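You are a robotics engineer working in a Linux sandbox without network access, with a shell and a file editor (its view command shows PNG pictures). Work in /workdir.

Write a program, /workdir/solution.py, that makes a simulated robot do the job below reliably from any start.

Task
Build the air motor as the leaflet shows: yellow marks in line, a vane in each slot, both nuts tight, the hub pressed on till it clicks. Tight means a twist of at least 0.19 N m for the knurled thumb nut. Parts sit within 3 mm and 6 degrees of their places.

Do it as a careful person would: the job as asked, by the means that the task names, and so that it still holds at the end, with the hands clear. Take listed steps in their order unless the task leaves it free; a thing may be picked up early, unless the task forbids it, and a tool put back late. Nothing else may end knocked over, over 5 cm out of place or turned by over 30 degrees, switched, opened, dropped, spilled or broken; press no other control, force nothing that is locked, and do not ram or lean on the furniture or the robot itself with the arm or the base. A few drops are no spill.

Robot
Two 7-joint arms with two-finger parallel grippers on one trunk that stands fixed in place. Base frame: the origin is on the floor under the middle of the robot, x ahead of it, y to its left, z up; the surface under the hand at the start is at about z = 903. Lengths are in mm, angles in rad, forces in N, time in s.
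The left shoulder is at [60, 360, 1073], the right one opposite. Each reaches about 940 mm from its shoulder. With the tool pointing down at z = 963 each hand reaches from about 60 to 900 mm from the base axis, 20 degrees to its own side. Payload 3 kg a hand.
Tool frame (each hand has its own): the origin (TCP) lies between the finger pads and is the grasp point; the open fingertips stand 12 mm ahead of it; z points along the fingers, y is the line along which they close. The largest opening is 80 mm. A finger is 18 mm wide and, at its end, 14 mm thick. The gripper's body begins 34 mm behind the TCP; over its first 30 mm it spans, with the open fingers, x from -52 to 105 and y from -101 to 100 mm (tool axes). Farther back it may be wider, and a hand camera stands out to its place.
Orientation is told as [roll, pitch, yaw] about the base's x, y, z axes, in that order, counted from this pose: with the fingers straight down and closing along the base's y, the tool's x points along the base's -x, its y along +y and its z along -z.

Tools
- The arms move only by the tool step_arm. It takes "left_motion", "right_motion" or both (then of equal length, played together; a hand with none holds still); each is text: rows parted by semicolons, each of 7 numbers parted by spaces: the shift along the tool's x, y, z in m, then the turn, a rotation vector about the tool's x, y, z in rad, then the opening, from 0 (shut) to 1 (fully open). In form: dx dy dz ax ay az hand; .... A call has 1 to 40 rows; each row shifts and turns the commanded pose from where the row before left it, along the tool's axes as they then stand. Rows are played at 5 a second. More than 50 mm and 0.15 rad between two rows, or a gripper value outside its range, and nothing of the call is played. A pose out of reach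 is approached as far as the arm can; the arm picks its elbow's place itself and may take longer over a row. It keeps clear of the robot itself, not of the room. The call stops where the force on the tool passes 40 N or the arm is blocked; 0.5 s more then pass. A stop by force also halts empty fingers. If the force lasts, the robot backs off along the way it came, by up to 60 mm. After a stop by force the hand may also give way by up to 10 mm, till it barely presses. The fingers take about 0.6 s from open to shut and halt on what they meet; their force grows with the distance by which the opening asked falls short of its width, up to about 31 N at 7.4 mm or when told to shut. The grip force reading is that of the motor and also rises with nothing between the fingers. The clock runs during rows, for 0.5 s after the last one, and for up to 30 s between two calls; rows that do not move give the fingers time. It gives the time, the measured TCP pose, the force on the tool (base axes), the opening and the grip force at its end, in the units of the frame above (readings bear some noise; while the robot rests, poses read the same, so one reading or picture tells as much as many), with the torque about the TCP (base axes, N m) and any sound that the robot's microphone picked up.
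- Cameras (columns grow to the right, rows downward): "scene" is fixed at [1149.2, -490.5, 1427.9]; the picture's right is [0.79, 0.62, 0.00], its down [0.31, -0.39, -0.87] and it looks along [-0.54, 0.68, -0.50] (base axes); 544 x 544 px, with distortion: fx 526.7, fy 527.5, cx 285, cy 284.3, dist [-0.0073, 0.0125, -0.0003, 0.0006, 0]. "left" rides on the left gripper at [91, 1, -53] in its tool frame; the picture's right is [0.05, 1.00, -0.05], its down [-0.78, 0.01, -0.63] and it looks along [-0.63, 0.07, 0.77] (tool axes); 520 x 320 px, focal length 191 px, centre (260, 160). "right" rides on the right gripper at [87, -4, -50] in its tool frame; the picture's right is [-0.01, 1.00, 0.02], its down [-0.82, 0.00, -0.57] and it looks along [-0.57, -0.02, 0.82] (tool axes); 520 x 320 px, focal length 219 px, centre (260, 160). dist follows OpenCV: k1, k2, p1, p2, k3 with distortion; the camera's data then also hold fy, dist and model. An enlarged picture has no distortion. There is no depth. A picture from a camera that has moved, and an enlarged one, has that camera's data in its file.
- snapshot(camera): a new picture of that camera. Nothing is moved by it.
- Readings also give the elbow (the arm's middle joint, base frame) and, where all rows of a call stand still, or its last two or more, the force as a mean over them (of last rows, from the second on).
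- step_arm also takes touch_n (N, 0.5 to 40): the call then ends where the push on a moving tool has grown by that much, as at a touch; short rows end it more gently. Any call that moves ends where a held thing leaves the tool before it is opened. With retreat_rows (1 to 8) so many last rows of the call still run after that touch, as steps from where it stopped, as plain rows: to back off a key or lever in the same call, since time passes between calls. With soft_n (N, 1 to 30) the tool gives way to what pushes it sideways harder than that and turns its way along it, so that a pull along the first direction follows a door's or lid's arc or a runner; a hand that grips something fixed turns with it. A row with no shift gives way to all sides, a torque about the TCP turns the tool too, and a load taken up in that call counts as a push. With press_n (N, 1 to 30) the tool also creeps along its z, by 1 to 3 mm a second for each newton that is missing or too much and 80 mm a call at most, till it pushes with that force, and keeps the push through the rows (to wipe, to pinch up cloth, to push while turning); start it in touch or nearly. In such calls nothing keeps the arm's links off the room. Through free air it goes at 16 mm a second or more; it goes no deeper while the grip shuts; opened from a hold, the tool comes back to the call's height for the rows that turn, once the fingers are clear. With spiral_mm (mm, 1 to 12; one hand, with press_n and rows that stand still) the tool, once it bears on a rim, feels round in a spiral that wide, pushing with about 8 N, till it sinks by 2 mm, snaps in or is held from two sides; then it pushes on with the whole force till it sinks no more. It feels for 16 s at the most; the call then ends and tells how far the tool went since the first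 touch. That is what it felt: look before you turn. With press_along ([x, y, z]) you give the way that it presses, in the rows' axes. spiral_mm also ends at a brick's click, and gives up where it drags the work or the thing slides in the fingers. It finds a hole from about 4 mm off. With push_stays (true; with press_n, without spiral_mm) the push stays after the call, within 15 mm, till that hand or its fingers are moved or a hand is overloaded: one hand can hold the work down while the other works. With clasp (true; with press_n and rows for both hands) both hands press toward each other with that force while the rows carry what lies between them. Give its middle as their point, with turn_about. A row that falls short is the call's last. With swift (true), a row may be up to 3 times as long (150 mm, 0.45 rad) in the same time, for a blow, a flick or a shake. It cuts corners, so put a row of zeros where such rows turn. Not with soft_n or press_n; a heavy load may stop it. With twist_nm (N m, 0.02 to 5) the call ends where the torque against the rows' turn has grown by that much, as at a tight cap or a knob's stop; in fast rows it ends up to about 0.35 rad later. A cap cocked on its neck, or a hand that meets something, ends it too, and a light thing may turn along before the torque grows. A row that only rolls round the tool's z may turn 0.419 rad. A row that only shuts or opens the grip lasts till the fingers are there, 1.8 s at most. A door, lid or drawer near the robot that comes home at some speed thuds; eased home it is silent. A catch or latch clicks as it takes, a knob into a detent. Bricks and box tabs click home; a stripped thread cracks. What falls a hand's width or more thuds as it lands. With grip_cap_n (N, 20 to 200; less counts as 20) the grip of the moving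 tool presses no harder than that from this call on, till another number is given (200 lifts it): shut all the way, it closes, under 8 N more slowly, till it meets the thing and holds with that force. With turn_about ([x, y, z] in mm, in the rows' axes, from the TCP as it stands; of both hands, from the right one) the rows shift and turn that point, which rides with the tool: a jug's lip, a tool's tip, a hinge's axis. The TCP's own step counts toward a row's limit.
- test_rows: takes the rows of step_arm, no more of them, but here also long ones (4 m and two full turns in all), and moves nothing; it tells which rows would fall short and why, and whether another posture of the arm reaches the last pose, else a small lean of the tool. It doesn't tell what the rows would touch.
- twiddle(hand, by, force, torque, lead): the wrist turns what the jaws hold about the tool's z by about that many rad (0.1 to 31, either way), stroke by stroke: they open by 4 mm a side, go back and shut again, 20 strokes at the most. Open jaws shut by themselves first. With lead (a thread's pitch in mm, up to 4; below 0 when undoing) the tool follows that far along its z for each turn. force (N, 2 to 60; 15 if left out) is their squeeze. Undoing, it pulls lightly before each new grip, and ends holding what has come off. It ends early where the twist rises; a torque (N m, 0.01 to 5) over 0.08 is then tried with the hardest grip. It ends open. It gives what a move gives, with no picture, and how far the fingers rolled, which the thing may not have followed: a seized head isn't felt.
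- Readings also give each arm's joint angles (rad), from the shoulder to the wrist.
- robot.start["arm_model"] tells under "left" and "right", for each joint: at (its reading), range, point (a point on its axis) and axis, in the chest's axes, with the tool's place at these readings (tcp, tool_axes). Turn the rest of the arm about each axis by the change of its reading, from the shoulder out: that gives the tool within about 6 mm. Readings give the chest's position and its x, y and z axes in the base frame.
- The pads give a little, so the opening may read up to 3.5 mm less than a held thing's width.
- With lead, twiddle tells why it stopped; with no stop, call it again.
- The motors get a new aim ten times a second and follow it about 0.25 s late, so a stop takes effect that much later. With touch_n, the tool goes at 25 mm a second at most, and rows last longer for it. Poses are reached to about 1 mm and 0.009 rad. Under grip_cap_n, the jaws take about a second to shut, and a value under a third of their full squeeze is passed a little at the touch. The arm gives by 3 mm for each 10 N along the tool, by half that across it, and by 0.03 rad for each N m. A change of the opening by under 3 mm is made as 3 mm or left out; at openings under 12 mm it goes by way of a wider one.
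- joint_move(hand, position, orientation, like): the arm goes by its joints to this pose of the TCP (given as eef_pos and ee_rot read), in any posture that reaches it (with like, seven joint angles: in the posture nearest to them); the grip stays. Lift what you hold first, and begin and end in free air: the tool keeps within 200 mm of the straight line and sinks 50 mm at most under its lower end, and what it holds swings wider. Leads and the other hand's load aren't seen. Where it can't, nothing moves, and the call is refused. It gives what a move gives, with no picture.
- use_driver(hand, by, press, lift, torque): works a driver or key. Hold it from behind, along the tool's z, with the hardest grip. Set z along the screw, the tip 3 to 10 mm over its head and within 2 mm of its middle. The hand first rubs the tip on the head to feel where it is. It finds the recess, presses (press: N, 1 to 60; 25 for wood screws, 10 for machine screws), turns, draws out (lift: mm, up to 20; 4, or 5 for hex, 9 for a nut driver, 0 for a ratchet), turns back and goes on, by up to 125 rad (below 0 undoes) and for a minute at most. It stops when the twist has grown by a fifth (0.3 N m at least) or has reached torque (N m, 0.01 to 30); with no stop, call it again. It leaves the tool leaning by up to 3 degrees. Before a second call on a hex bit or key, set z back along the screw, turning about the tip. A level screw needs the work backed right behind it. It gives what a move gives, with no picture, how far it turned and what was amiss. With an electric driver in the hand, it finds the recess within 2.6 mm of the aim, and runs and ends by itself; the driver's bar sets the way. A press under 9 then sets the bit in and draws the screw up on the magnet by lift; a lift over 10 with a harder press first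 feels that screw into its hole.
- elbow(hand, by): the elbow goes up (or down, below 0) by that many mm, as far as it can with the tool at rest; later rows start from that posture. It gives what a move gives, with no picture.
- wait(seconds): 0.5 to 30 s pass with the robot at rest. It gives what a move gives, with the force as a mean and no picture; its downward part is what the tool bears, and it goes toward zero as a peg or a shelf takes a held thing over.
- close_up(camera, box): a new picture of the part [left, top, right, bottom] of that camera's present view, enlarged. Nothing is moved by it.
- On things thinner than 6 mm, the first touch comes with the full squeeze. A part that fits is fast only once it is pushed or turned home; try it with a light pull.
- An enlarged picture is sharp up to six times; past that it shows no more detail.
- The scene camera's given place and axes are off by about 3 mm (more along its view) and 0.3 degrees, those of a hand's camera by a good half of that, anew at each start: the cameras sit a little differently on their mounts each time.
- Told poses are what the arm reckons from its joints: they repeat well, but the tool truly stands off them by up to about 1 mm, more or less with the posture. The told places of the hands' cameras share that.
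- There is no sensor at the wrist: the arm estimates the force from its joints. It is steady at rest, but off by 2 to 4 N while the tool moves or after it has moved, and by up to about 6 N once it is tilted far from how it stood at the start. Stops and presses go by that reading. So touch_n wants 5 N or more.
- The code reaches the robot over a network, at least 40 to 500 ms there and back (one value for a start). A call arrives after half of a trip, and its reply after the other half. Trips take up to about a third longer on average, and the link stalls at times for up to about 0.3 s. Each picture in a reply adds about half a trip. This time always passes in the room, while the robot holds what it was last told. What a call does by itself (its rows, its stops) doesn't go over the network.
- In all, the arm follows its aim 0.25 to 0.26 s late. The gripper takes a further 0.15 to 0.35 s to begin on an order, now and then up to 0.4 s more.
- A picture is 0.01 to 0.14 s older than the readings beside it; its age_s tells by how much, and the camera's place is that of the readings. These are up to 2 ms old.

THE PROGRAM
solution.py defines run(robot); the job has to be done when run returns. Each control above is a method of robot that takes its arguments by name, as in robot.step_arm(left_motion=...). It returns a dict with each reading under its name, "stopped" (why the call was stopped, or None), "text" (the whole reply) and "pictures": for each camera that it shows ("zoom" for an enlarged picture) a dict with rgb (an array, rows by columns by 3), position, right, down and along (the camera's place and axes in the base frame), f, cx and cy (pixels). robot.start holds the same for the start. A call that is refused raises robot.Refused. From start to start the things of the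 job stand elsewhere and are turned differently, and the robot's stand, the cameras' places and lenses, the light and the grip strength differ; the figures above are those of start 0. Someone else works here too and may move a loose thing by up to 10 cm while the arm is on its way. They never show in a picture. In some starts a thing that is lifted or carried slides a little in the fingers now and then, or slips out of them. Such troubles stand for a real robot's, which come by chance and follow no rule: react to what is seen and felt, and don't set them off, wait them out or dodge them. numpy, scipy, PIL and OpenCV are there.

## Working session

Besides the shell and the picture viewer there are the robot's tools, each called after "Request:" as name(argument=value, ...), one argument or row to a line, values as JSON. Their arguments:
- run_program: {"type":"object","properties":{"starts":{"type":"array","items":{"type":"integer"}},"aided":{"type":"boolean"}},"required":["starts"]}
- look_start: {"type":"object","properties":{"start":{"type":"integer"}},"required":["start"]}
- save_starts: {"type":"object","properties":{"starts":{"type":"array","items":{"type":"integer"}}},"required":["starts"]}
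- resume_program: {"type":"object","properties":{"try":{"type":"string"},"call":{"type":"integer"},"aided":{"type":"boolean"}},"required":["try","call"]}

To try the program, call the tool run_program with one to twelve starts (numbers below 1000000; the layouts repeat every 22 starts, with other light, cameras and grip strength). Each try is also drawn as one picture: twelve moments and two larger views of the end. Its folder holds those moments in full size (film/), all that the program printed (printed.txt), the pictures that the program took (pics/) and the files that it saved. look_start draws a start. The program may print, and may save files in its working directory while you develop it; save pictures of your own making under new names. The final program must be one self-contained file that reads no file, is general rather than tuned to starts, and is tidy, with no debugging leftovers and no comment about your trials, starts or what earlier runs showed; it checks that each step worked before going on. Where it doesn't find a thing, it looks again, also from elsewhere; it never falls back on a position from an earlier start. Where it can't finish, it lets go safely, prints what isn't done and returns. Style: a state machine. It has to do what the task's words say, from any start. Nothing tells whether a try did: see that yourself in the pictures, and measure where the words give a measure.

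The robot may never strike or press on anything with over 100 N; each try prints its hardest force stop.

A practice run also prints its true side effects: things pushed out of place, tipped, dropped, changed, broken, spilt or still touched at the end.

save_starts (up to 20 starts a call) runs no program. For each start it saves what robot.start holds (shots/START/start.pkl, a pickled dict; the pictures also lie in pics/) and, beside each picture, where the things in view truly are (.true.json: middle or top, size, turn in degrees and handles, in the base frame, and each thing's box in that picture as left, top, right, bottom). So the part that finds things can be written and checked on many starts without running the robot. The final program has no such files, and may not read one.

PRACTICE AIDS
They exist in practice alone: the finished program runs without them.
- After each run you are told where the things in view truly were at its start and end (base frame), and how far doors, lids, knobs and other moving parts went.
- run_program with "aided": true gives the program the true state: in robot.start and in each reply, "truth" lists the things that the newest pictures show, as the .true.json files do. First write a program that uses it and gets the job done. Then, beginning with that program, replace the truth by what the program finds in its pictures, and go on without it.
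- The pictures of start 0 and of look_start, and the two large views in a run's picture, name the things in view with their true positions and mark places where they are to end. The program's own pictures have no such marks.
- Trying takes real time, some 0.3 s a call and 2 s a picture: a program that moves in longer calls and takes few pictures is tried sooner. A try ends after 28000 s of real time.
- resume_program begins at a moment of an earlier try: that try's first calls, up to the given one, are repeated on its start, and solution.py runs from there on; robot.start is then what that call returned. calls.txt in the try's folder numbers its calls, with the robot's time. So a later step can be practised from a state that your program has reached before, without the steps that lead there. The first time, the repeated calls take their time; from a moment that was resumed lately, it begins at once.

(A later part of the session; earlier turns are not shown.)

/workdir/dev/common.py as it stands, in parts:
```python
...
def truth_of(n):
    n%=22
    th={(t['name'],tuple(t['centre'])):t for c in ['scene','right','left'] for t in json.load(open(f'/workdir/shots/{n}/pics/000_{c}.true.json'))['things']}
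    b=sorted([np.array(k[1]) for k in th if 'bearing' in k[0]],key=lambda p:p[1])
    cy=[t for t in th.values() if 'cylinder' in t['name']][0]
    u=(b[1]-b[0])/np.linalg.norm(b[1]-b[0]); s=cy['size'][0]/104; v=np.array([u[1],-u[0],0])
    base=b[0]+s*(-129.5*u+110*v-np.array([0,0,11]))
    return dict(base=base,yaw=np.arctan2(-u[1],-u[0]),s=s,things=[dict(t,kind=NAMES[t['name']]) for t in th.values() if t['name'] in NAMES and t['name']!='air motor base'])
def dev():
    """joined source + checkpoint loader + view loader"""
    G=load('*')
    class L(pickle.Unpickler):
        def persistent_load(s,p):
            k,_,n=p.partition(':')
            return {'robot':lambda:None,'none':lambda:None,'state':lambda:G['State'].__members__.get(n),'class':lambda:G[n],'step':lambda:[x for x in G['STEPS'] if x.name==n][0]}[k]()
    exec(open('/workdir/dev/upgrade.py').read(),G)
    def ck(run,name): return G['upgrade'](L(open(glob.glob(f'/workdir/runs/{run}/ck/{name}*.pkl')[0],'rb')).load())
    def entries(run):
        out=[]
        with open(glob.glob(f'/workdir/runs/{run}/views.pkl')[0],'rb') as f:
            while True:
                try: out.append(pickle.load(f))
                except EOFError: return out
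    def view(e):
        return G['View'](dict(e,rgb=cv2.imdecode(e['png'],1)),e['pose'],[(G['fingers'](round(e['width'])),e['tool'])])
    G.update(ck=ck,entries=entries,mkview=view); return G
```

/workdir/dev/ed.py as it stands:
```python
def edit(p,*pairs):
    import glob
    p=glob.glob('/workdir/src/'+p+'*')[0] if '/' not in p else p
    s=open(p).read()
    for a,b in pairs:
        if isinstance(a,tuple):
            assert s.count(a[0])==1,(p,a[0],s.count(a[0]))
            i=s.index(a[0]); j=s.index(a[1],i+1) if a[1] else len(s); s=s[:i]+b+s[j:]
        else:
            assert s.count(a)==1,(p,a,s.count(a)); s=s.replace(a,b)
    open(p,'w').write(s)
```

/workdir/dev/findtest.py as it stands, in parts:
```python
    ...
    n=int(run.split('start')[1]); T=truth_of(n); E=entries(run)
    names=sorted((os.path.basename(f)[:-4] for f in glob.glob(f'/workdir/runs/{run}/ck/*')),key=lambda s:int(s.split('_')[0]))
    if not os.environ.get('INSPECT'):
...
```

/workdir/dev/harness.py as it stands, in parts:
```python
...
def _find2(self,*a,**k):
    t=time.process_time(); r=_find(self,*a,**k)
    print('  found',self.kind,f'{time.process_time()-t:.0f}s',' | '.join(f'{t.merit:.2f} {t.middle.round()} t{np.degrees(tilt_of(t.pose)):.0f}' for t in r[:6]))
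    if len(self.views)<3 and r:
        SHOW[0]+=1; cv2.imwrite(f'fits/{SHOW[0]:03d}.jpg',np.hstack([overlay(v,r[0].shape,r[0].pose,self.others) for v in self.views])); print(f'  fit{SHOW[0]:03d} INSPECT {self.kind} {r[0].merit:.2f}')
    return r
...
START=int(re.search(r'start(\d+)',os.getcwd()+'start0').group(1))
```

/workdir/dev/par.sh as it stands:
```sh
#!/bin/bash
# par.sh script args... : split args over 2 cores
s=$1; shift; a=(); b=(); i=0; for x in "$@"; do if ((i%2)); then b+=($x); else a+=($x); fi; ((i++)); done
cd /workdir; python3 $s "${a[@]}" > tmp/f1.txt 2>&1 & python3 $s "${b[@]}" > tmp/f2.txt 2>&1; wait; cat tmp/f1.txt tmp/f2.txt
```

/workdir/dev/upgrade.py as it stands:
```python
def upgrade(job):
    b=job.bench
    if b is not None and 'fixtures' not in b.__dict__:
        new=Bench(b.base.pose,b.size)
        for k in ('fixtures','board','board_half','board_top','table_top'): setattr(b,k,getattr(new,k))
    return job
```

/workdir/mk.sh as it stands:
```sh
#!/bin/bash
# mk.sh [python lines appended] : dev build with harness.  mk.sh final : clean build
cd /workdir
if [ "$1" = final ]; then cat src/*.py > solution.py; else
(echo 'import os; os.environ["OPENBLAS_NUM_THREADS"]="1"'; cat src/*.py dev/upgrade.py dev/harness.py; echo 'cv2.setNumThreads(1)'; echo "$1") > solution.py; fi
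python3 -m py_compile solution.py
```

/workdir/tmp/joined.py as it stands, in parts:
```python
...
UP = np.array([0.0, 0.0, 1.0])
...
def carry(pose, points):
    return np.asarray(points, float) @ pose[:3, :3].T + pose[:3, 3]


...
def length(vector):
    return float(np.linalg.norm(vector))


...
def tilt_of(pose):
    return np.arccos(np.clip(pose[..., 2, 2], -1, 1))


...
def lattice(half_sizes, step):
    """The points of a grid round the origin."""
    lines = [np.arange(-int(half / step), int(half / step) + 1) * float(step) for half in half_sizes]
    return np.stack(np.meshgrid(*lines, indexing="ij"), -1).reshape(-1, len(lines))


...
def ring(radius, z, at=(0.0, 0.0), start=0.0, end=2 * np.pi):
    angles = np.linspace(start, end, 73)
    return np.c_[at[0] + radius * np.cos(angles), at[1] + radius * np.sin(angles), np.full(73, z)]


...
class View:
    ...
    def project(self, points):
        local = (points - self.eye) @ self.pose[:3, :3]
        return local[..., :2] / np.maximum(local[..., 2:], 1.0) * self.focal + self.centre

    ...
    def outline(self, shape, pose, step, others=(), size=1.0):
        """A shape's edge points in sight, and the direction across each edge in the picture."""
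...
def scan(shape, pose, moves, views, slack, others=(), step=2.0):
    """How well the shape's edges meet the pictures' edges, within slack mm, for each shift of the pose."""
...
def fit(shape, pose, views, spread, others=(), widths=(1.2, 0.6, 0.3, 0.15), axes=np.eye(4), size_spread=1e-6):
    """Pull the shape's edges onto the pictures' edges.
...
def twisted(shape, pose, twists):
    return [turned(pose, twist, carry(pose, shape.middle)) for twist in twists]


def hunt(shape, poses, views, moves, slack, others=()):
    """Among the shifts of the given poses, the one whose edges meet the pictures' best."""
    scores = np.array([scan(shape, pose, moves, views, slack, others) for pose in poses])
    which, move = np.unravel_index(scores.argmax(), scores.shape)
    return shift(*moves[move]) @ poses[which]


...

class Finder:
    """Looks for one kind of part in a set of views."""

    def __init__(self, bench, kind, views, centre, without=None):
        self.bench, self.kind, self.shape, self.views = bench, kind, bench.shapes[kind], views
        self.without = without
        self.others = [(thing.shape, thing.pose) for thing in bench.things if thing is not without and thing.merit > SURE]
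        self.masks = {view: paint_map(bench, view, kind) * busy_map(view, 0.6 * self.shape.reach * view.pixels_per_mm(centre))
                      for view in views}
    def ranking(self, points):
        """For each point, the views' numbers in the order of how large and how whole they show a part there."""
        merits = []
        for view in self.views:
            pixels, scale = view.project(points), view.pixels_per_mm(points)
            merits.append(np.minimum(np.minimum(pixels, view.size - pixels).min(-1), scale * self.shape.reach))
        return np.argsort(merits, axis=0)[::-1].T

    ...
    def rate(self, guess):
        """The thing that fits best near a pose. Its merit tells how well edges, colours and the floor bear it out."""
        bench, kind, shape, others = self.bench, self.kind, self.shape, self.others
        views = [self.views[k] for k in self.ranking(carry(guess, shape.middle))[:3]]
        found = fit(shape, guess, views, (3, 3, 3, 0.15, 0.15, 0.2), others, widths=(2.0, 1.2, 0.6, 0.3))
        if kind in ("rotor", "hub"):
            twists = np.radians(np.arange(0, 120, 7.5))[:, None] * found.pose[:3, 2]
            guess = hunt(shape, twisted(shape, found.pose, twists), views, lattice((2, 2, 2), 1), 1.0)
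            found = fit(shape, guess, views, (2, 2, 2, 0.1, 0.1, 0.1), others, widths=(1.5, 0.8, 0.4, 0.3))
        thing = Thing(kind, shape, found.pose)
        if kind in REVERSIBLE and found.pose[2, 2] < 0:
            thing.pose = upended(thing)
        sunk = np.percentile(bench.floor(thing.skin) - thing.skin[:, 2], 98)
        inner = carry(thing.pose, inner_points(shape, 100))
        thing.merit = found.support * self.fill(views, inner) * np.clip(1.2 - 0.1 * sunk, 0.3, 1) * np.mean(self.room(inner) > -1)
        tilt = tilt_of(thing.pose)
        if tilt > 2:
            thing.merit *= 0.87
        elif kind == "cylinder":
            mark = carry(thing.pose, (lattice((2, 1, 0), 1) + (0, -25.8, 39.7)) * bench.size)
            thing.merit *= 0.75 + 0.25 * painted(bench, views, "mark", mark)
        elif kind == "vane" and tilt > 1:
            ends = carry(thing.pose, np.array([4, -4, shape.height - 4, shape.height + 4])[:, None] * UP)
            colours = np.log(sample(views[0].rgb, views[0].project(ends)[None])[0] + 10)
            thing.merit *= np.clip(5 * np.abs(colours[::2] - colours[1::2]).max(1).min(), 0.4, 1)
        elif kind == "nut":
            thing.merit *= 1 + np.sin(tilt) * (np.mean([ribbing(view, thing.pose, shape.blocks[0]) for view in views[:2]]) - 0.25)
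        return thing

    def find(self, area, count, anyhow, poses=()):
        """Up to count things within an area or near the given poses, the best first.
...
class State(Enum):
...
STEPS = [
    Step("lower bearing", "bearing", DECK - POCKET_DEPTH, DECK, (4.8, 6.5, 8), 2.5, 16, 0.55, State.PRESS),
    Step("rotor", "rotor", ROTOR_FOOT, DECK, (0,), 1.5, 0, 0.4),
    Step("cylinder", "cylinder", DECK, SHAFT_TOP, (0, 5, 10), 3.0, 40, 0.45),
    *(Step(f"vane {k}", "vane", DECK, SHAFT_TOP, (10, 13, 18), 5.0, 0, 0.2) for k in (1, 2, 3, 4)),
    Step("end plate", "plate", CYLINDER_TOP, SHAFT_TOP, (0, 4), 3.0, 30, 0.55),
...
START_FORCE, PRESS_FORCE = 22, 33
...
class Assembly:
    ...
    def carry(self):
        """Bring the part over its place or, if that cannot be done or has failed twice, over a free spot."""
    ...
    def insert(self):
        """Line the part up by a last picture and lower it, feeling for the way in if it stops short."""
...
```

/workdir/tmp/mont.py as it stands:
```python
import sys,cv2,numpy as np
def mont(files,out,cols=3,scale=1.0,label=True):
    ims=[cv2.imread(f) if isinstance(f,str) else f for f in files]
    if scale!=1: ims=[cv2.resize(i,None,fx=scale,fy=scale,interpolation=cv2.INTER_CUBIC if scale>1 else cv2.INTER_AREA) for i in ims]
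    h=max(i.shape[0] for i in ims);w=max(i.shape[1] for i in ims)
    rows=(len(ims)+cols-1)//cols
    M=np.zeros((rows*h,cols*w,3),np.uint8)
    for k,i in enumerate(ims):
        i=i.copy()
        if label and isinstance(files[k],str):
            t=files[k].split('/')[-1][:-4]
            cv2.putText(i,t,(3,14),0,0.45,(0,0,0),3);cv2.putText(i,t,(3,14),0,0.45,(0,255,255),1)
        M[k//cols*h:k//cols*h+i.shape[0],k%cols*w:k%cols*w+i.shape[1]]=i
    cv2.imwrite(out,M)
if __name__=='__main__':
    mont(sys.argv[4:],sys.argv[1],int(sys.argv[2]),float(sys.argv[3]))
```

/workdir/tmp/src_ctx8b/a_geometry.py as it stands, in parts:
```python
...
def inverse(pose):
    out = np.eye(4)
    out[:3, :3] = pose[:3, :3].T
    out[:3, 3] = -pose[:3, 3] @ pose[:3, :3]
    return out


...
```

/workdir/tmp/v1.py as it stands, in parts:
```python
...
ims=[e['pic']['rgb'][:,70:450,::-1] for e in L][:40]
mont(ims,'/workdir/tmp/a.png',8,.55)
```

```bash
cd /workdir && for s in 2266 2267 2271 2272 2279 2287; do grep -m1 "found vane" runs/034_start$s/log.txt | cut -c1-230; done; cat > tmp/t1.py <<'E'
import sys; sys.path.insert(0,'/workdir/dev')
from common import *
globals().update(dev())
run='034_start2266'; E=entries(run)
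names=sorted((os.path.basename(f)[:-4] for f in glob.glob(f'/workdir/runs/{run}/ck/*')),key=lambda s:int(s.split('_')[0]))
job=ck(run,[s for s in names if 'inspect' in s][0]); b=job.bench
b.leads=[l for l in b.leads if l.kind not in('vane','rotor','nut')]
tiles=[mkview(e) for e in [e for e in E if e['state']=='SURVEY'][:30] if e['f']>300]
F=Finder(b,'vane',tiles,job.area.centre[:3,3]); R=F.find(job.area,12,False)
ims=[]
for t in R:
    print(f'{t.merit:.2f}',t.middle,carry(inverse(b.base.pose),t.middle)/b.size,np.degrees(tilt_of(t.pose)).round())
    v=tiles[F.ranking(t.middle)[0]]; px=v.project(t.middle); S=2.0
    M=np.array([[S,0,100-S*px[0]],[0,S,100-S*px[1]]])
    im=cv2.warpAffine(np.ascontiguousarray(v.rgb[...,::-1].clip(0,255).astype('u1')),M,(200,200))
    for q in v.project(v.outline(t.shape,t.pose,1.5,F.others)[0])@M[:,:2].T+M[:,2]: cv2.circle(im,tuple(int(x) for x in np.round(q*16)),9,(0,255,0),-1,cv2.LINE_AA,4)
    ims.append(im)
ims+=[0*ims[0]]*(12-len(ims))
cv2.imwrite('tmp/a.png',np.vstack([np.hstack(ims[:6]),np.hstack(ims[6:])]))
E
python3 tmp/t1.py
```

```text
  found vane 5s 0.73 [704. 367. 921.] t8 | 0.67 [598. 111. 933.] t8 | 0.65 [693. 368. 921.] t8 | 0.62 [618.  30. 933.] t2 | 0.60 [793. 366. 921.] t4 | 0.60 [681. 369. 922.] t8
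  found vane 3s 0.84 [ 594. -155.  922.] t1 | 0.79 [ 595. -182.  923.] t1 | 0.70 [ 571. -296.  923.] t4 | 0.49 [ 602. -236.  924.] t1 | 0.31 [750.   0. 922.] t6 | 0.30 [764.   7. 922.] t6
  found vane 3s 0.78 [ 648. -201.  928.] t1 | 0.75 [ 652. -329.  928.] t1 | 0.70 [ 634. -314.  929.] t1 | 0.69 [ 636. -241.  928.] t0 | 0.45 [ 587. -307.  918.] t4 | 0.39 [905.  -6. 918.] t16
  found vane 2s 0.79 [ 600. -274.  925.] t2 | 0.69 [ 615. -181.  924.] t0 | 0.69 [ 626. -124.  924.] t1 | 0.56 [ 626. -248.  925.] t1 | 0.34 [ 607. -315.  927.] t4 | 0.34 [ 630. -309.  924.] t4
  found vane 3s 0.87 [697.  98. 924.] t1 | 0.83 [712. -20. 923.] t1 | 0.81 [709.  15. 924.] t0 | 0.79 [678.  37. 922.] t1 | 0.51 [728. 304. 908.] t7 | 0.46 [769. 308. 912.] t4
  found vane 5s 0.76 [598. 174. 924.] t3 | 0.76 [572. 109. 921.] t1 | 0.66 [590.  70. 922.] t2 | 0.62 [612.  39. 922.] t0 | 0.53 [612. 356. 922.] t5 | 0.50 [714. 366. 923.] t3
0.70 [703.88 366.67 921.23] [-364.52   -7.07    6.83] 8.0
0.61 [617.79  30.04 935.32] [ -0.51 -95.06  22.02] 0.0
0.61 [681.7  368.78 921.42] [-366.48  -31.      7.03] 9.0
0.60 [638.66 295.24 938.44] [-286.6   -76.34   25.38] 5.0
0.60 [797.52 366.4  922.29] [-365.55   93.85    7.98] 7.0
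0.58 [597.66 108.45 931.36] [ -84.72 -117.87   17.75] 1.0
0.53 [782.92 366.41 920.78] [-365.36   78.11    6.35] 11.0
0.50 [569.1  275.04 932.15] [-263.84 -151.02   18.6 ] 0.0
0.50 [569.25 272.91 918.57] [-261.55 -150.83    3.97] 3.0
0.48 [611.26 -14.81 936.04] [  47.92 -101.46   22.8 ] 0.0
0.46 [633.9  292.52 921.25] [-283.61  -81.43    6.86] 15.0
0.46 [595.63  68.94 931.38] [ -42.12 -119.49   17.77] 5.0
```

View /workdir/tmp/a.png

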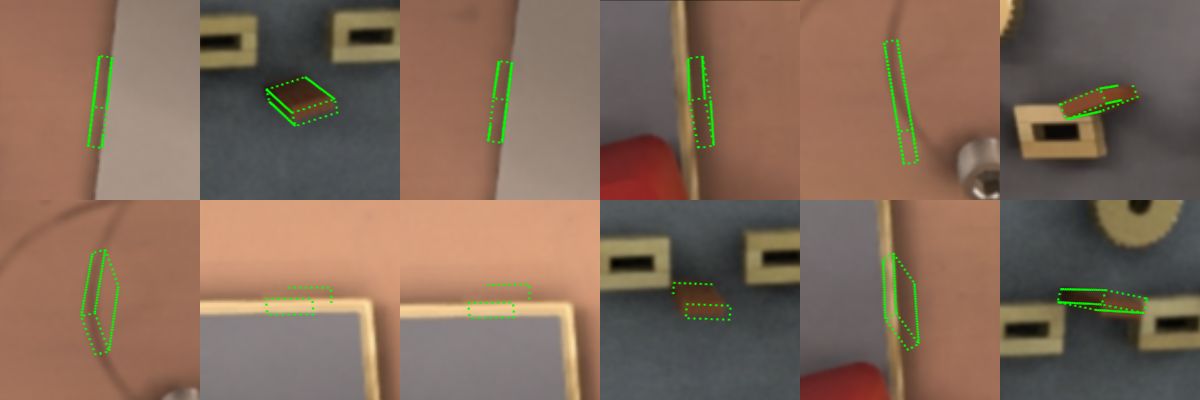

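```bash
cd /workdir && cat > tmp/t1.py <<'E'
import sys; sys.path.insert(0,'/workdir/dev')
from common import *
globals().update(dev()); cv2.setNumThreads(1)
for a in sys.argv[1:]:
    run='034_start'+a; E=entries(run); T=truth_of(int(a))
    names=sorted((os.path.basename(f)[:-4] for f in glob.glob(f'/workdir/runs/{run}/ck/*')),key=lambda s:int(s.split('_')[0]))
    job=ck(run,[s for s in names if 'inspect' in s][0]); b=job.bench
    b.leads=[l for l in b.leads if l.kind not in('vane','rotor','nut')]
    tiles=[mkview(e) for e in [e for e in E if e['state']=='SURVEY'][:30] if e['f']>300]
    F=Finder(b,'vane',tiles,job.area.centre[:3,3]); R=F.find(job.area,12,False); out=[]
    for t in R:
        true=min(length(t.middle-x['centre']) for x in T['things'] if x['kind']=='vane')<7
        V=[tiles[k] for k in F.ranking(t.middle)[:3]]
        s=scan(t.shape,t.pose,np.vstack([np.zeros(3),ring(12,0)]),V,1.2+t.shape.reach/40)
        both=(s[1:37]+s[37:73])/2
        out.append(f"{'*'*int(true)}{t.merit*100:.0f}:{both.max()/s[0]*100:.0f}")
    print(a,' '.join(out))
E
dev/par.sh tmp/t1.py 2266 2287 2279 2272 2281 2283
```

```text
2266 70:98 *61:27 61:93 60:99 60:81 *58:46 53:52 50:91 50:95 *48:43 46:86 *46:71
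2279 *78:40 *74:34 *74:36 *70:36 54:78 52:82 43:73 39:92 38:65 30:128 27:65 26:117
2281 *86:27 *80:30 *77:50 *67:31 28:40 27:109 26:63 20:109 17:85 15:38 14:41 7:108
2287 *72:40 *69:33 *66:25 *61:29 55:98 50:92 49:91 42:102 40:94 34:103 32:97 31:103
2272 *75:52 *70:39 *67:24 *59:56 40:57 34:56 27:84 22:40 14:76 12:78 9:61 5:72
2283 *68:31 *67:36 *62:44 *59:41 42:52 34:67 24:67 14:120 9:104 8:90
```

```bash
cd /workdir && cat > tmp/e1.py <<'E'
import sys; sys.path.insert(0,'/workdir/dev')
from ed import edit
edit('g_',
(('''        elif kind == "vane" and tilt > 1:''','''        elif kind == "nut":'''),'''        elif kind == "vane":
            thing.merit *= np.clip(2 - 1.6 * runs_on(thing, views), 0.4, 1)
'''),
('''class Finder:''','''def runs_on(thing, views):
    """How well the thing fits when slid both ways, against how well it fits as it is: about 1 along a straight edge."""
    scores = scan(thing.shape, thing.pose, np.vstack([np.zeros(3), ring(15, 0)[1:]]), views, 1.2 + thing.shape.reach / 40)
    return scores[1:].reshape(2, -1).mean(0).max() / max(scores[0], 0.01)


class Finder:'''))
E
python3 tmp/e1.py; INSPECT=vane,nut,hub,bearing,plate,rotor,cylinder timeout 570 dev/par.sh dev/findtest.py 2266 2267 2271 2272 2279 2287 2274 2275 2278 2281 2283 2284
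```

```text
2266 b92>90 r68>68 r22>22 r71>71 c85>85 v87>88 v92>91 v93>91 v91>91 v91>89 v94>94 v92>92 v94>94 v93>93 v94>94 v95>95 v94>94 v94>94 v91>91
2271 b99>97 r77>77 c89>89 c92>92 v92>91 v83>81 v95>91 v95>94 p86>86 p93>93 b94>93 n77>77 n125>125 n75>75 h83>83 h86>86
2279 b98>95 r77>77 c80>80 c0>0 c86>86 v81>77 v95>92 v82>79 v89>84 p82>82 p87>87 p79>79 p75>75 p79>79 p81>81 p77>77 p79>79 p91>91 p92>92
2274 b97>93 r76>76 c82>82 v72>71 v89>87 v84>83 v92>90 p91>91 b91>87 n75>75 n3>3 n2>2 n88>88 n75>75 h84>84 h84>84
2278 b99>85 r81>81 c79>79 c92>92 v88>88 v83>83 v95>91 v94>91 p95>95 b97>95 n48>22 n80>80 n77>77 n77>77 h81>81 h86>86 h86>86
2283 b97>94 r74>74 c84>84 c89>89 v83>84 v89>87 v91>90 v96>92 p90>90 b97>95 n60>60 n88>88 n78>78 n66>66 h86>86 h85>85
2267 b96>94 r85>85 c91>91 c91>91 c92>92 v84>84 v87>87 v94>93 v95>94 p91>91 b97>95 n80>80 n71>71 h79>79 h87>87
2272 b97>94 b21>21 b22>22 b56>56 b97>97 r77>77 c87>87 c93>93 v77>76 v96>92 v93>88 v93>92 p92>92 b96>94 n78>78 n113>113 n77>77 n0>0 n73>73 h84>84 h79>79 h79>79 h85>85
2287 b97>84 r77>77 c94>94 v89>85 v90>87 v93>92 v87>86 p87>87 b97>95 n42>20 n36>25 n39>29 n38>36 n78>78 n80>80 h0>0 h25>78 h27>78 h24>76 h14>21 h27>84 h24>76 h26>78 h29>40 h27>80
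2275 b95>91 r83>83 c89>89 c89>89 v89>89 v91>89 v93>93 v95>93 p89>89 b97>93 n83>83 n79>79 h83>83 h86>86
2281 b99>96 r85>85 c92>92 v92>91 v94>93 v95>91 v94>93 p94>94 b98>95 n87>87 n88>88 h80>80 h81>81 h86>86
2284 b98>94 r84>84 c87>87 v92>87 v93>92 v91>87 v93>90 p90>90 p9>9 p83>83 b96>92 n83>83 n52>33 n25>25 n86>86 h85>85 h87>87
```

```bash
cd /workdir && ./mk.sh "MAXWALL=900; MAXCALLS=130; RESUME=('034_start2281','77_press')
def experiment(job):
    thing=job.thing; b=job.bench
    tool=job.hover_over(raised(thing.pose, thing.shape.height), FINGERTIP, job.step.straddle); arm=job.arm
    arm.feel_down(tool,pace=3)
    arm.push_down(12, spiral_mm=3)
    print('left',arm.pose[2,3]-tool[2,3])
    arm.lift(10)
    arm.go(raised(tool,14))
    arm.feel_down(tool,pace=3)
    arm.bear_down(raised(tool,-28),25)
    print('left',arm.pose[2,3]-tool[2,3])
    arm.lift(45)
"
```

```text
(no output)
```

Request:
resume_program(
  try="034_start2281",
  call=77,
)

```text
start 2281: the program ran to its end; ended at 220 s after 12 calls; force stops 0; side effects: none; picture: runs/035_start2281/film.png
truly, at the start (base frame, mm): ball bearing middle [713.0, -93.0, 912.0], turned -100.0 degrees; ball bearing middle [725.0, -27.0, 912.0], turned -100.0 degrees; slotted rotor middle [782.0, -50.0, 939.0], turned -116.0 degrees; red motor cylinder middle [875.0, -91.0, 921.0], turned 3.0 degrees; rotor vane middle [677.0, -150.0, 920.0], turned 89.0 degrees; rotor vane middle [714.0, -178.0, 920.0], turned 64.0 degrees; rotor vane middle [672.0, -242.0, 920.0], turned 90.0 degrees; rotor vane middle [669.0, -293.0, 920.0], turned 84.0 degrees; motor end plate middle [785.0, -419.0, 916.0], turned -100.0 degrees; knurled thumb nut middle [712.0, -324.0, 909.0], turned -167.0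 degrees; knurled thumb nut middle [686.0, -448.0, 909.0], turned 83.0 degrees; orange drive hub middle [678.0, -496.0, 901.0], turned 172.0 degrees; vice screw bar middle [481.0, -623.0, 936.0], turned to 0.0 degrees (shut 0.0, open 200.0); vice jaw middle [555.0, -637.0, 959.0], slid to 0.0 (shut 0.0, open 80.0)
truly, at the end (base frame, mm): ball bearing middle [794.0, -233.0, 931.0], turned 165.0 degrees; ball bearing middle [725.0, -27.0, 912.0], turned -100.0 degrees; slotted rotor middle [782.0, -50.0, 939.0], turned -116.0 degrees; red motor cylinder middle [875.0, -91.0, 921.0], turned 3.0 degrees; rotor vane middle [678.0, -150.0, 920.0], turned 89.0 degrees; rotor vane middle [714.0, -178.0, 920.0], turned 64.0 degrees; rotor vane middle [672.0, -242.0, 920.0], turned 90.0 degrees; rotor vane middle [669.0, -293.0, 920.0], turned 84.0 degrees; motor end plate middle [785.0, -419.0, 916.0], turned -100.0 degrees; knurled thumb nut middle [713.0, -324.0, 909.0], turned -167.0 degrees; knurled thumb nut middle [686.0, -448.0, 909.0], turned 83.0 degrees; orange drive hub middle [678.0, -496.0, 901.0], turned 172.0 degrees; air motor base middle [794.0, -233.0, 949.0], turned -100.0 degrees; motor kit board middle [766.0, -228.0, 901.0], turned -100.0 degrees; short air tube middle [990.0, -253.0, 896.0], turned 74.0 degrees; long air tube middle [1023.0, -296.0, 896.0], turned 79.0 degrees
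truly, parts that move: vice screw bar turns from 0 (shut) to 200 (open) degrees: 0 at the start, 0 to 0 on the way, 0 at the end; vice jaw slides from 0 (shut) to 80 (open) mm: 0 at the start, 0 to 0 on the way, 0 at the end
todo 12 calls 89 cpu 1 MB 115
```

```bash
cd /workdir && cut -c1-260 runs/035_start2281/log.txt | sed 's/ q\[[^]]*\]//'; cat > tmp/e1.py <<'E'
import sys; sys.path.insert(0,'/workdir/dev')
from ed import edit
edit('h_',
('''        poses = twisted(shape, seat, lattice((0, 0, 1.05 * (thing.kind in ("rotor", "hub"))), 0.08))
        pose = hunt(shape, poses, views, lattice((2, 2, 9), 1) + 9 * UP, 1.0, others)
        found = fit(shape, pose, views, (0.7, 0.7, 1, 0.02, 0.02, 0.05), others)
''','''        tilt = 0.25 if step is STEPS[0] and not self.finished else 0.02
        poses = twisted(shape, seat, lattice((tilt, tilt, 1.05 * (thing.kind in ("rotor", "hub"))), 0.08))
        pose = hunt(shape, poses, views, lattice((2, 2, 9), 1) + 9 * UP, 1.0, others)
        found = fit(shape, pose, views, (0.7, 0.7, 1, tilt, tilt, 0.05), others)
'''),
('''        proud = (carry(found.pose''','''        if tilt_of(found.pose) > COCKED and self.visits[State.CHECK] < 4:
            bench.built.remove(thing)
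            bench.leads.append(thing)
            thing.pose, self.retry = found.pose, State.PLAN
            return State.PLAN
        proud = (carry(found.pose'''),
('''< 2.5 and tilt_of(thing.pose) < 0.2:''','''< 2.5 and tilt_of(thing.pose) < COCKED * (1 + thing.refusals // 3):'''),
('''START_FORCE, PRESS''','''COCKED = 0.15  # the tilt from which a part jams in its seat, and is taken out again
START_FORCE, PRESS'''))
E
python3 tmp/e1.py;  ./mk.sh "MAXWALL=900; MAXCALLS=150; RESUME=('034_start2281','77_press'); STOP=('inspect','rotor')
def experiment(job):
    job.state=State.CHECK; job.run()
"
```

```text
  #78 183s step r 14r  p[ 794.5 -233.5  978.4] F[-1.   0.8  0. ] T[-0.11  0.15  0.09] w16.5 g0 
  fit001 sight_motor ['base'] sup 0.75 d[-0.28 -0.12 -0.1 ] r[-0.    0.    0.12] at[ 793.9  -233.    948.19] tilt 0.0
  #80 187s step r 12r {'touch_n': 8.0} p[ 794.2 -232.9  950. ] F[0.3 1.3 1.3] T[-0.21  0.32 -0.05] w16.5 g0 stopped in row 12 (right hand): touch
  #81 189s step r 5r {'touch_n': 8.0} p[ 793.8 -233.1  950. ] F[0.5 1.1 1.3] T[-0.19  0.35 -0.06] w16.5 g0 stopped in row 5 (right hand): touch
  left experiment 6.4
  #82 206s step r 6r {'press_n': 12, 'press_along': [0.0, 0.0, 1.0], 'spiral_mm': 3} p[ 784.4 -235.2  946.8] F[1.9 5.2 9.1] T[-0.02  0.08 -0.03] w17.2 g2 the right tool went since the first touch: [-9.7, -2.1, -3.2]
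left 3.2479103014850352
  #83 207s step r 3r  p[ 782.9 -237.7  950.3] F[-0.8  1.4 -1.1] T[-0.2   0.16 -0.06] w16.5 g0 
  #84 209s step r 3r  p[ 784.7 -235.4  957.4] F[ 0.1  1.4 -0.8] T[-0.2   0.17 -0.06] w16.5 g0 
  #85 210s step r 2r  p[ 793.6 -232.7  957.7] F[0.1 1.2 0.1] T[-0.22  0.17  0.02] w16.5 g0 
  #86 212s step r 5r {'touch_n': 8.0} p[ 793.8 -232.9  950.1] F[0.7 1.1 1.3] T[-0.28  0.27 -0.02] w16.5 g0 stopped in row 5 (right hand): touch
  #87 214s step r 5r {'touch_n': 8.0} p[ 793.8 -232.6  950.2] F[0.4 1.2 0.8] T[-0.21  0.24 -0.04] w16.5 g0 stopped in row 5 (right hand): touch
  left experiment 6.6
  #88 218s step r 35r {'touch_n': 25} p[ 794.2 -232.4  950.1] F[0.2 0.9 1.9] T[-0.21  0.29  0.  ] w16.5 g0 stopped in row 18 (right hand): touch
left 6.5479103014851034
  #89 220s step r 8r  p[ 794.1 -232.4  993.6] F[ 0.4  0.7 -0.6] T[-0.07  0.17  0.05] w16.5 g0 
```

Request:
resume_program(
  try="034_start2281",
  call=77,
)

```text
start 2281: the program ran to its end; ended at 278 s after 43 calls; force stops 0; side effects: none; picture: runs/036_start2281/film.png
truly, at the start (base frame, mm): ball bearing middle [713.0, -93.0, 912.0], turned -100.0 degrees; ball bearing middle [725.0, -27.0, 912.0], turned -100.0 degrees; slotted rotor middle [782.0, -50.0, 939.0], turned -116.0 degrees; red motor cylinder middle [875.0, -91.0, 921.0], turned 3.0 degrees; rotor vane middle [677.0, -150.0, 920.0], turned 89.0 degrees; rotor vane middle [714.0, -178.0, 920.0], turned 64.0 degrees; rotor vane middle [672.0, -242.0, 920.0], turned 90.0 degrees; rotor vane middle [669.0, -293.0, 920.0], turned 84.0 degrees; motor end plate middle [785.0, -419.0, 916.0], turned -100.0 degrees; knurled thumb nut middle [712.0, -324.0, 909.0], turned -167.0 degrees; knurled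 thumb nut middle [686.0, -448.0, 909.0], turned 83.0 degrees; orange drive hub middle [678.0, -496.0, 901.0], turned 172.0 degrees; vice screw bar middle [481.0, -623.0, 936.0], turned to 0.0 degrees (shut 0.0, open 200.0); vice jaw middle [555.0, -637.0, 959.0], slid to 0.0 (shut 0.0, open 80.0)
truly, at the end (base frame, mm): ball bearing middle [795.0, -233.0, 928.0], turned 171.0 degrees; ball bearing middle [725.0, -27.0, 912.0], turned -100.0 degrees; slotted rotor middle [782.0, -50.0, 939.0], turned -116.0 degrees; red motor cylinder middle [875.0, -91.0, 921.0], turned 3.0 degrees; rotor vane middle [678.0, -150.0, 920.0], turned 89.0 degrees; rotor vane middle [714.0, -178.0, 920.0], turned 64.0 degrees; rotor vane middle [672.0, -242.0, 920.0], turned 90.0 degrees; rotor vane middle [669.0, -293.0, 920.0], turned 84.0 degrees; motor end plate middle [785.0, -419.0, 916.0], turned -100.0 degrees; knurled thumb nut middle [713.0, -324.0, 909.0], turned -167.0 degrees; knurled thumb nut middle [687.0, -448.0, 909.0], turned 83.0 degrees; orange drive hub middle [678.0, -496.0, 901.0], turned 172.0 degrees; air motor base middle [794.0, -233.0, 949.0], turned -100.0 degrees; motor kit board middle [766.0, -227.0, 901.0], turned -100.0 degrees; short air tube middle [990.0, -253.0, 896.0], turned 74.0 degrees; long air tube middle [1023.0, -296.0, 896.0], turned 79.0 degrees
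truly, parts that move: vice screw bar turns from 0 (shut) to 200 (open) degrees: 0 at the start, 0 to 0 on the way, 0 at the end; vice jaw slides from 0 (shut) to 80 (open) mm: 0 at the start, 0 to 0 on the way, 0 at the end
todo 11 calls 120 cpu 15 MB 241
```

```bash
cd /workdir && cut -c1-220 runs/036_start2281/log.txt | sed 's/ q\[[^]]*\]//' | head -70
```

```text
== check (lower bearing) call 77 cpu 0
  #78 182s step r 8r  p[ 777.1 -152.6 1033.8] F[-0.9  1.3 -0.4] T[-0.27  0.04 -0.02] w79.6 g0 
  #80 186s step r 11r  p[ 736.9 -303.  1025.1] F[-0.7  2.   0.3] T[-0.2   0.17 -0.01] w79.6 g0 
  fit001 sight_motor ['base'] sup 0.80 d[-0.26 -0.06 -0.3 ] r[-0.    0.   -0.04] at[ 793.92 -232.95  947.99] tilt 0.0
  fit002 check ['bearing'] sup 0.84 d[ 0.01 -0.01  0.26] r[3.04 3.13 0.12] at[ 793.93 -232.95  930.87] tilt 16.9
CHECK lower bearing sup 0.84 paint 1.00 [1.09 0.1  3.09] tilt 16.9
== plan (lower bearing) call 81 cpu 3
  plan 1.3s None
  plan 0.6s right cost 2.01 grip 0.55 at[-2.36  0.   16.14] z[ 0.  0. -1.] pick 0.21 z[-0. -0. -1.] x[ 0.17 -0.99  0.  ]
  plan 0.3s right cost 6.77 grip 0.20 at[-2.59  0.   15.24] z[ 0.26  0.   -0.97] pick 6.23 z[-0.    0.01 -1.  ] x[-0.82 -0.57 -0.  ]
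  plan 0.2s right cost 6.81 grip 0.20 at[-2.59  0.   15.24] z[ 0.26  0.   -0.97] pick 6.23 z[-0.    0.01 -1.  ] x[-0.82 -0.57 -0.  ]
  plan 0.2s right cost 6.81 grip 0.20 at[-2.59  0.   15.24] z[ 0.26  0.   -0.97] pick 6.23 z[-0.    0.01 -1.  ] x[-0.82 -0.57 -0.  ]
  plan 0.3s right cost 6.76 grip 0.20 at[-2.59  0.   15.24] z[ 0.26  0.   -0.97] pick 6.23 z[-0.    0.01 -1.  ] x[-0.82 -0.57 -0.  ]
== grasp (lower bearing) call 81 cpu 7
  #82 197s step r 23r  p[ 794.5 -232.9  977.2] F[-1.7  0.   0. ] T[-0.21  0.05 -0.01] w38.4 g0 
  fit003 grasp ['bearing'] sup 0.96 d[0.08 0.31 0.11] r[ 0.11 -0.28 -0.09] at[ 794.02 -232.65  930.98] tilt 16.7
  #84 201s step r 14r {'touch_n': 8.0} p[ 794.4 -232.9  944.3] F[-1.8 -0.6  3.6] T[-0.21  0.24 -0.06] w38.3 g0 
  left grasp 1.6
  #85 203s step r 3r  p[ 794.5 -232.8  944.4] F[-1.9  0.   4.6] T[-0.17  0.17 -0.03] w24.8 g31 
  #86 205s step r 7r  p[ 794.1 -233.1  977.8] F[-0.7  1.  -0.8] T[-0.2   0.01 -0.08] w24.8 g31 
  fit004 measure_held ['bearing'] sup 0.98 d[-0.35 -0.1   0.09] r[ 2.61 -1.86 -0.21] at[ 794.02 -233.07  965.97] tilt 16.6
  fit005 measure_held ['bearing'] sup 0.97 d[-0.56 -0.25 -0.5 ] r[ 6.43  1.93 -0.38] at[ 794.3  -232.87  965.71] tilt 16.5
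  fit006 measure_held ['bearing'] sup 0.97 d[-0.29 -0.1   0.1 ] r[ 2.58  2.09 -0.15] at[ 794.07 -233.03  965.92] tilt 16.6
  fit007 measure_held ['bearing'] sup 0.96 d[-0.85 -0.4  -1.1 ] r[10.3   1.79 -0.59] at[ 794.55 -232.69  965.49] tilt 16.4
== carry (lower bearing) call 87 cpu 8
  #88 210s step r 14r  p[ 699.4 -374.4  936.6] F[ 0.8  2.5 -0.3] T[-0.22  0.28  0.07] w24.8 g31 
  fit008 measure_held ['bearing'] sup 0.92 d[-0.08 -0.03  0.06] r[ 0.1   0.13 -0.01] at[ 702.71 -374.71  924.63] tilt 0.2
  fit009 measure_held ['bearing'] sup 0.92 d[-0.08 -0.03  0.06] r[ 0.1   0.13 -0.01] at[ 702.71 -374.71  924.63] tilt 0.2
== set_down (lower bearing) call 89 cpu 8
  #90 213s step r 9r {'touch_n': 8.0} p[ 699.9 -374.4  917.1] F[-0.8  2.   1.8] T[-0.31  0.19  0.02] w24.8 g31 
  left lay_down 0.9
  #91 214s step r 2r  p[ 699.9 -374.4  917.4] F[0.  2.6 3.3] T[-0.31  0.2   0.03] w32.8 g0 
  #92 216s step r 8r  p[ 699.9 -374.2  961.1] F[ 0.3  3.1 -1.5] T[-0.27  0.16 -0.09] w32.8 g0 
== inspect (lower bearing) call 92 cpu 8
  #93 219s step r 8r  p[ 698.5 -457.  1008. ] F[ 0.8  1.7 -0.9] T[-0.24  0.3   0.13] w80.0 g0 
  #95 224s step r 17r  p[ 783.3 -357.3 1007.8] F[-1.1  0.4 -0.6] T[-0.12 -0.09  0.03] w80.0 g0 
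  found bearing 1s 0.98 [ 703. -375.  905.] t1
  fit010 INSPECT bearing 0.98
== plan (lower bearing) call 96 cpu 10
  plan 0.7s right cost 0.62 grip 0.00 at[-0.    0.   14.78] z[ 0.  0. -1.] pick 0.04 z[ 0.    0.02 -1.  ] x[-0.35 -0.94 -0.02]
== grasp (lower bearing) call 96 cpu 11
  #97 229s step r 7r  p[ 702.6 -374.8  951.3] F[-1.1  1.8  0.5] T[-0.38  0.02  0.07] w38.3 g0 
  fit011 grasp ['bearing'] sup 0.98 d[-0.27  0.06 -0.05] r[-0.27 -0.02  0.  ] at[ 702.77 -374.77  905.4 ] tilt 0.9
  #99 233s step r 15r {'touch_n': 8.0} p[ 702.9 -375.1  916. ] F[-0.8  1.  -0.9] T[-0.25  0.15  0.12] w38.3 g0 
  left grasp -0.4
  #100 235s step r 3r  p[ 702.9 -375.2  916.1] F[-0.9  0.9 -0.9] T[-0.25  0.16  0.12] w25.0 g31 
  #101 237s step r 7r  p[ 702.6 -374.9  951.7] F[0.  1.9 0.6] T[-0.37  0.23 -0.08] w25.0 g31 
  fit012 measure_held ['bearing'] sup 0.95 d[-0.04 -0.28  0.07] r[0.11 0.82 0.03] at[ 702.79 -374.77  940.53] tilt 0.1
  fit013 measure_held ['bearing'] sup 0.94 d[-0.32 -0.05 -0.2 ] r[0.18 0.76 0.01] at[ 702.83 -374.69  940.47] tilt 0.1
  fit014 measure_held ['bearing'] sup 0.95 d[-0.04 -0.28  0.07] r[0.11 0.82 0.03] at[ 702.79 -374.77  940.53] tilt 0.1
== carry (lower bearing) call 102 cpu 12
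  #103 241s step r 14r  p[ 793.9 -232.8  957.2] F[-0.2  1.8 -0.7] T[-0.13  0.12  0.06] w25.0 g32 
  fit015 measure_held ['bearing'] sup 0.93 d[ 0.83 -0.04 -0.92] r[ 0.05 -0.21 -0.02] at[ 793.9  -232.28  945.96] tilt 0.2
  fit016 measure_held ['bearing'] sup 0.93 d[ 0.12 -0.03 -0.07] r[0.02 0.11 0.  ] at[ 794.14 -232.72  946.3 ] tilt 0.4
== insert (lower bearing) call 104 cpu 12
  fit017 sight_motor ['base'] sup 0.74 d[-0.02  0.11 -0.09] r[ 0.    0.   -0.04] at[ 793.91 -232.84  947.9 ] tilt 0.0
  #106 244s step r 3r  p[ 794.3 -232.7  954.7] F[-0.5  2.  -0.3] T[-0.17  0.07  0.  ] w25.0 g31 
  #107 245s step r 4r {'touch_n': 8.0} p[ 794.2 -232.9  944.7] F[-0.3  2.2  0.1] T[-0.12  0.18  0.01] w25.0 g31 
  left insert -0.0
== press (lower bearing) call 107 cpu 12
  #108 249s step r 35r {'touch_n': 22} p[ 794.4 -232.9  944.3] F[-0.1  2.1  1.7] T[-0.16  0.23  0.04] w25.0 g31 stopped in row 16 (right hand): touch
  #109 250s step r 2r  p[ 794.4 -232.5  944.4] F[1.2 1.1 1.8] T[-0.12  0.12  0.01] w33.1 g0 
  #110 253s step r 8r  p[ 793.6 -232.1  988.3] F[-0.5  0.8 -1.3] T[-0.21  0.2   0.08] w33.0 g0 
== press (lower bearing) call 110 cpu 12
  #111 255s step r 8r  p[ 793.6 -232.4  977.8] F[0.3 1.2 1. ] T[-0.12  0.01  0.  ] w15.9 g0 
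  fit018 sight_motor ['base'] sup 0.79 d[-0.22 -0.13 -0.  ] r[0.   0.   0.15] at[ 793.69 -232.96  947.9 ] tilt 0.0
  #113 259s step r 12r {'touch_n': 8.0} p[ 793.5 -232.   949.4] F[-1.5  0.3  0.8] T[-0.07  0.    0.12] w15.9 g0 stopped in row 12 (right hand): touch
  #114 261s step r 5r {'touch_n': 8.0} p[ 793.6 -231.9  949.4] F[-1.6  0.1  0.8] T[-0.01  0.    0.06] w15.9 g0 stopped in row 5 (right hand): touch
  left press 6.1
  #115 268s step r 35r {'touch_n': 37} p[ 794.9 -232.5  944.5] F[-2.4  0.3  3.7] T[-0.18  0.14  0.  ] w15.5 g0 stopped in row 31 (right hand): touch
```

```bash
cd /workdir && cat > tmp/e1.py <<'E'
import sys; sys.path.insert(0,'/workdir/dev')
from ed import edit
edit('h_',
('if tilt_of(found.pose) > COCKED and','if min(tilt, tilt_of(found.pose)) > COCKED and'),
('''< 2.5 and tilt_of(thing.pose) < COCKED * (1 + thing.refusals // 3):''','''< 2.5 and (tilt_of(thing.pose) < COCKED or thing.refusals > 2):'''))
E
python3 tmp/e1.py
timeout 570 dev/par.sh dev/plantest.py $(seq 0 21) | sort -n
```

```text
0 rot:l7.0/13(w37s0)>r0.1/1 cyl:l4.3/19 van:r2.5/16 van:l1.6/8 hub:l3.6/19>r0.1/0 36s
1 cyl:r3.1/8(w31s0)>r0.3/0 hub:l5.5/19>r0.1/0 28s
2 rot:r8.5/21(w38s0)>r0.1/1 cyl:l7.8/12 van:r2.3/16 hub:r4.5/30>r0.1/0 48s
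3 cyl:l4.7/30(w30s0)>l0.4/0 van:l2.2/16 pla:l10.5/46 hub:l15.4/32(w21s15)>l0.1/0 30s
4 cyl:l3.0/4>r1.3/15 van:r2.6/17 van:r1.7/16 van:r1.7/16 [press bea 8] [nut lean2 stroke3.0] nut:l3.2/36>r0.2/0 [nut lean2 stroke4.4] hub:r4.7/23>r0.3/7 [press hub 8] 49s
5 cyl:r8.5/34(w32s0)>r0.3/0 van:r3.2/23 van:r2.0/16 nut:r3.3/33 hub:r4.9/17>r0.1/0 35s
6 van:r1.9/16 nut:r5.6/8>r0.1/0 hub:r3.3/37>r0.1/0 36s
7 cyl:r4.6/22(w31s0)>r0.3/0 nut:r9.6/14(w22s15)>r0.1/0 hub:r3.2/36>r0.1/0 41s
8 nut:l3.0/40>r0.1/0 hub:r3.9/38>r0.1/0 41s
9 cyl:l3.7/15(w32s0)>l0.5/0 van:l2.0/16 van:l2.0/11 hub:l3.8/22>l0.1/0 50s
10 hub:r4.2/15>r0.1/0 35s
11 cyl:l3.6/8(w32s0)>l0.5/0 van:l2.3/14 [press bea 4] nut:l2.9/32>r0.1/0 hub:r4.7/45>l0.1/0 44s
12 cyl:r2.1/12>r0.5/0 van:r2.2/16 nut:r3.7/38 hub:r5.3/21>r0.7/18 53s
13 [press bea 8] cyl:l7.5/15(w30s0)>r2.1/0>l1.4/15 van:l3.4/16 van:l3.3/16 van:l4.8/22 van:l3.5/16 pla:r3.0/8>l1.0/8 [press bea 8] [nut lean2 stroke3.0] [nut lean12 stroke1.3] hub:l5.3/12>l0.5/7 [press hub 12] 68s
14 cyl:l4.2/19 van:l1.6/16 nut:r4.6/39>l0.1/0 nut:l2.0/38 hub:r3.0/31>l0.1/0 39s
15 cyl:r2.5/22>BAD van:r2.4/16 [press bea 2] hub:r10.0/37>r0.1/0 27s
16 rot:l17.4/46(w38s0)>r0.7/18 hub:r17.0/21(w21s15)>r3.3/37>r0.1/0 58s
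17 cyl:r1.9/23>r0.5/0 nut:r2.3/8>r0.1/0 hub:r3.3/37>r0.1/0 45s
18 cyl:r2.7/8 hub:r4.4/42>r0.1/0 37s
19 van:l2.4/11 hub:l11.6/14>l0.1/0 31s
20 van:l2.2/16 van:l2.2/17 [nut lean2 stroke3.0] hub:r3.6/22>l0.1/0 32s
21 van:l2.0/16 nut:r2.2/15 hub:r6.7/14>l0.1/0 35s
```

```bash
cd /workdir && ./mk.sh "MAXWALL=5000; MAXCALLS=900" && cp -r src tmp/src_ctx10a && df -h . | tail -1
```

```text
/dev/vda        252G   15G   67G  18% /
```

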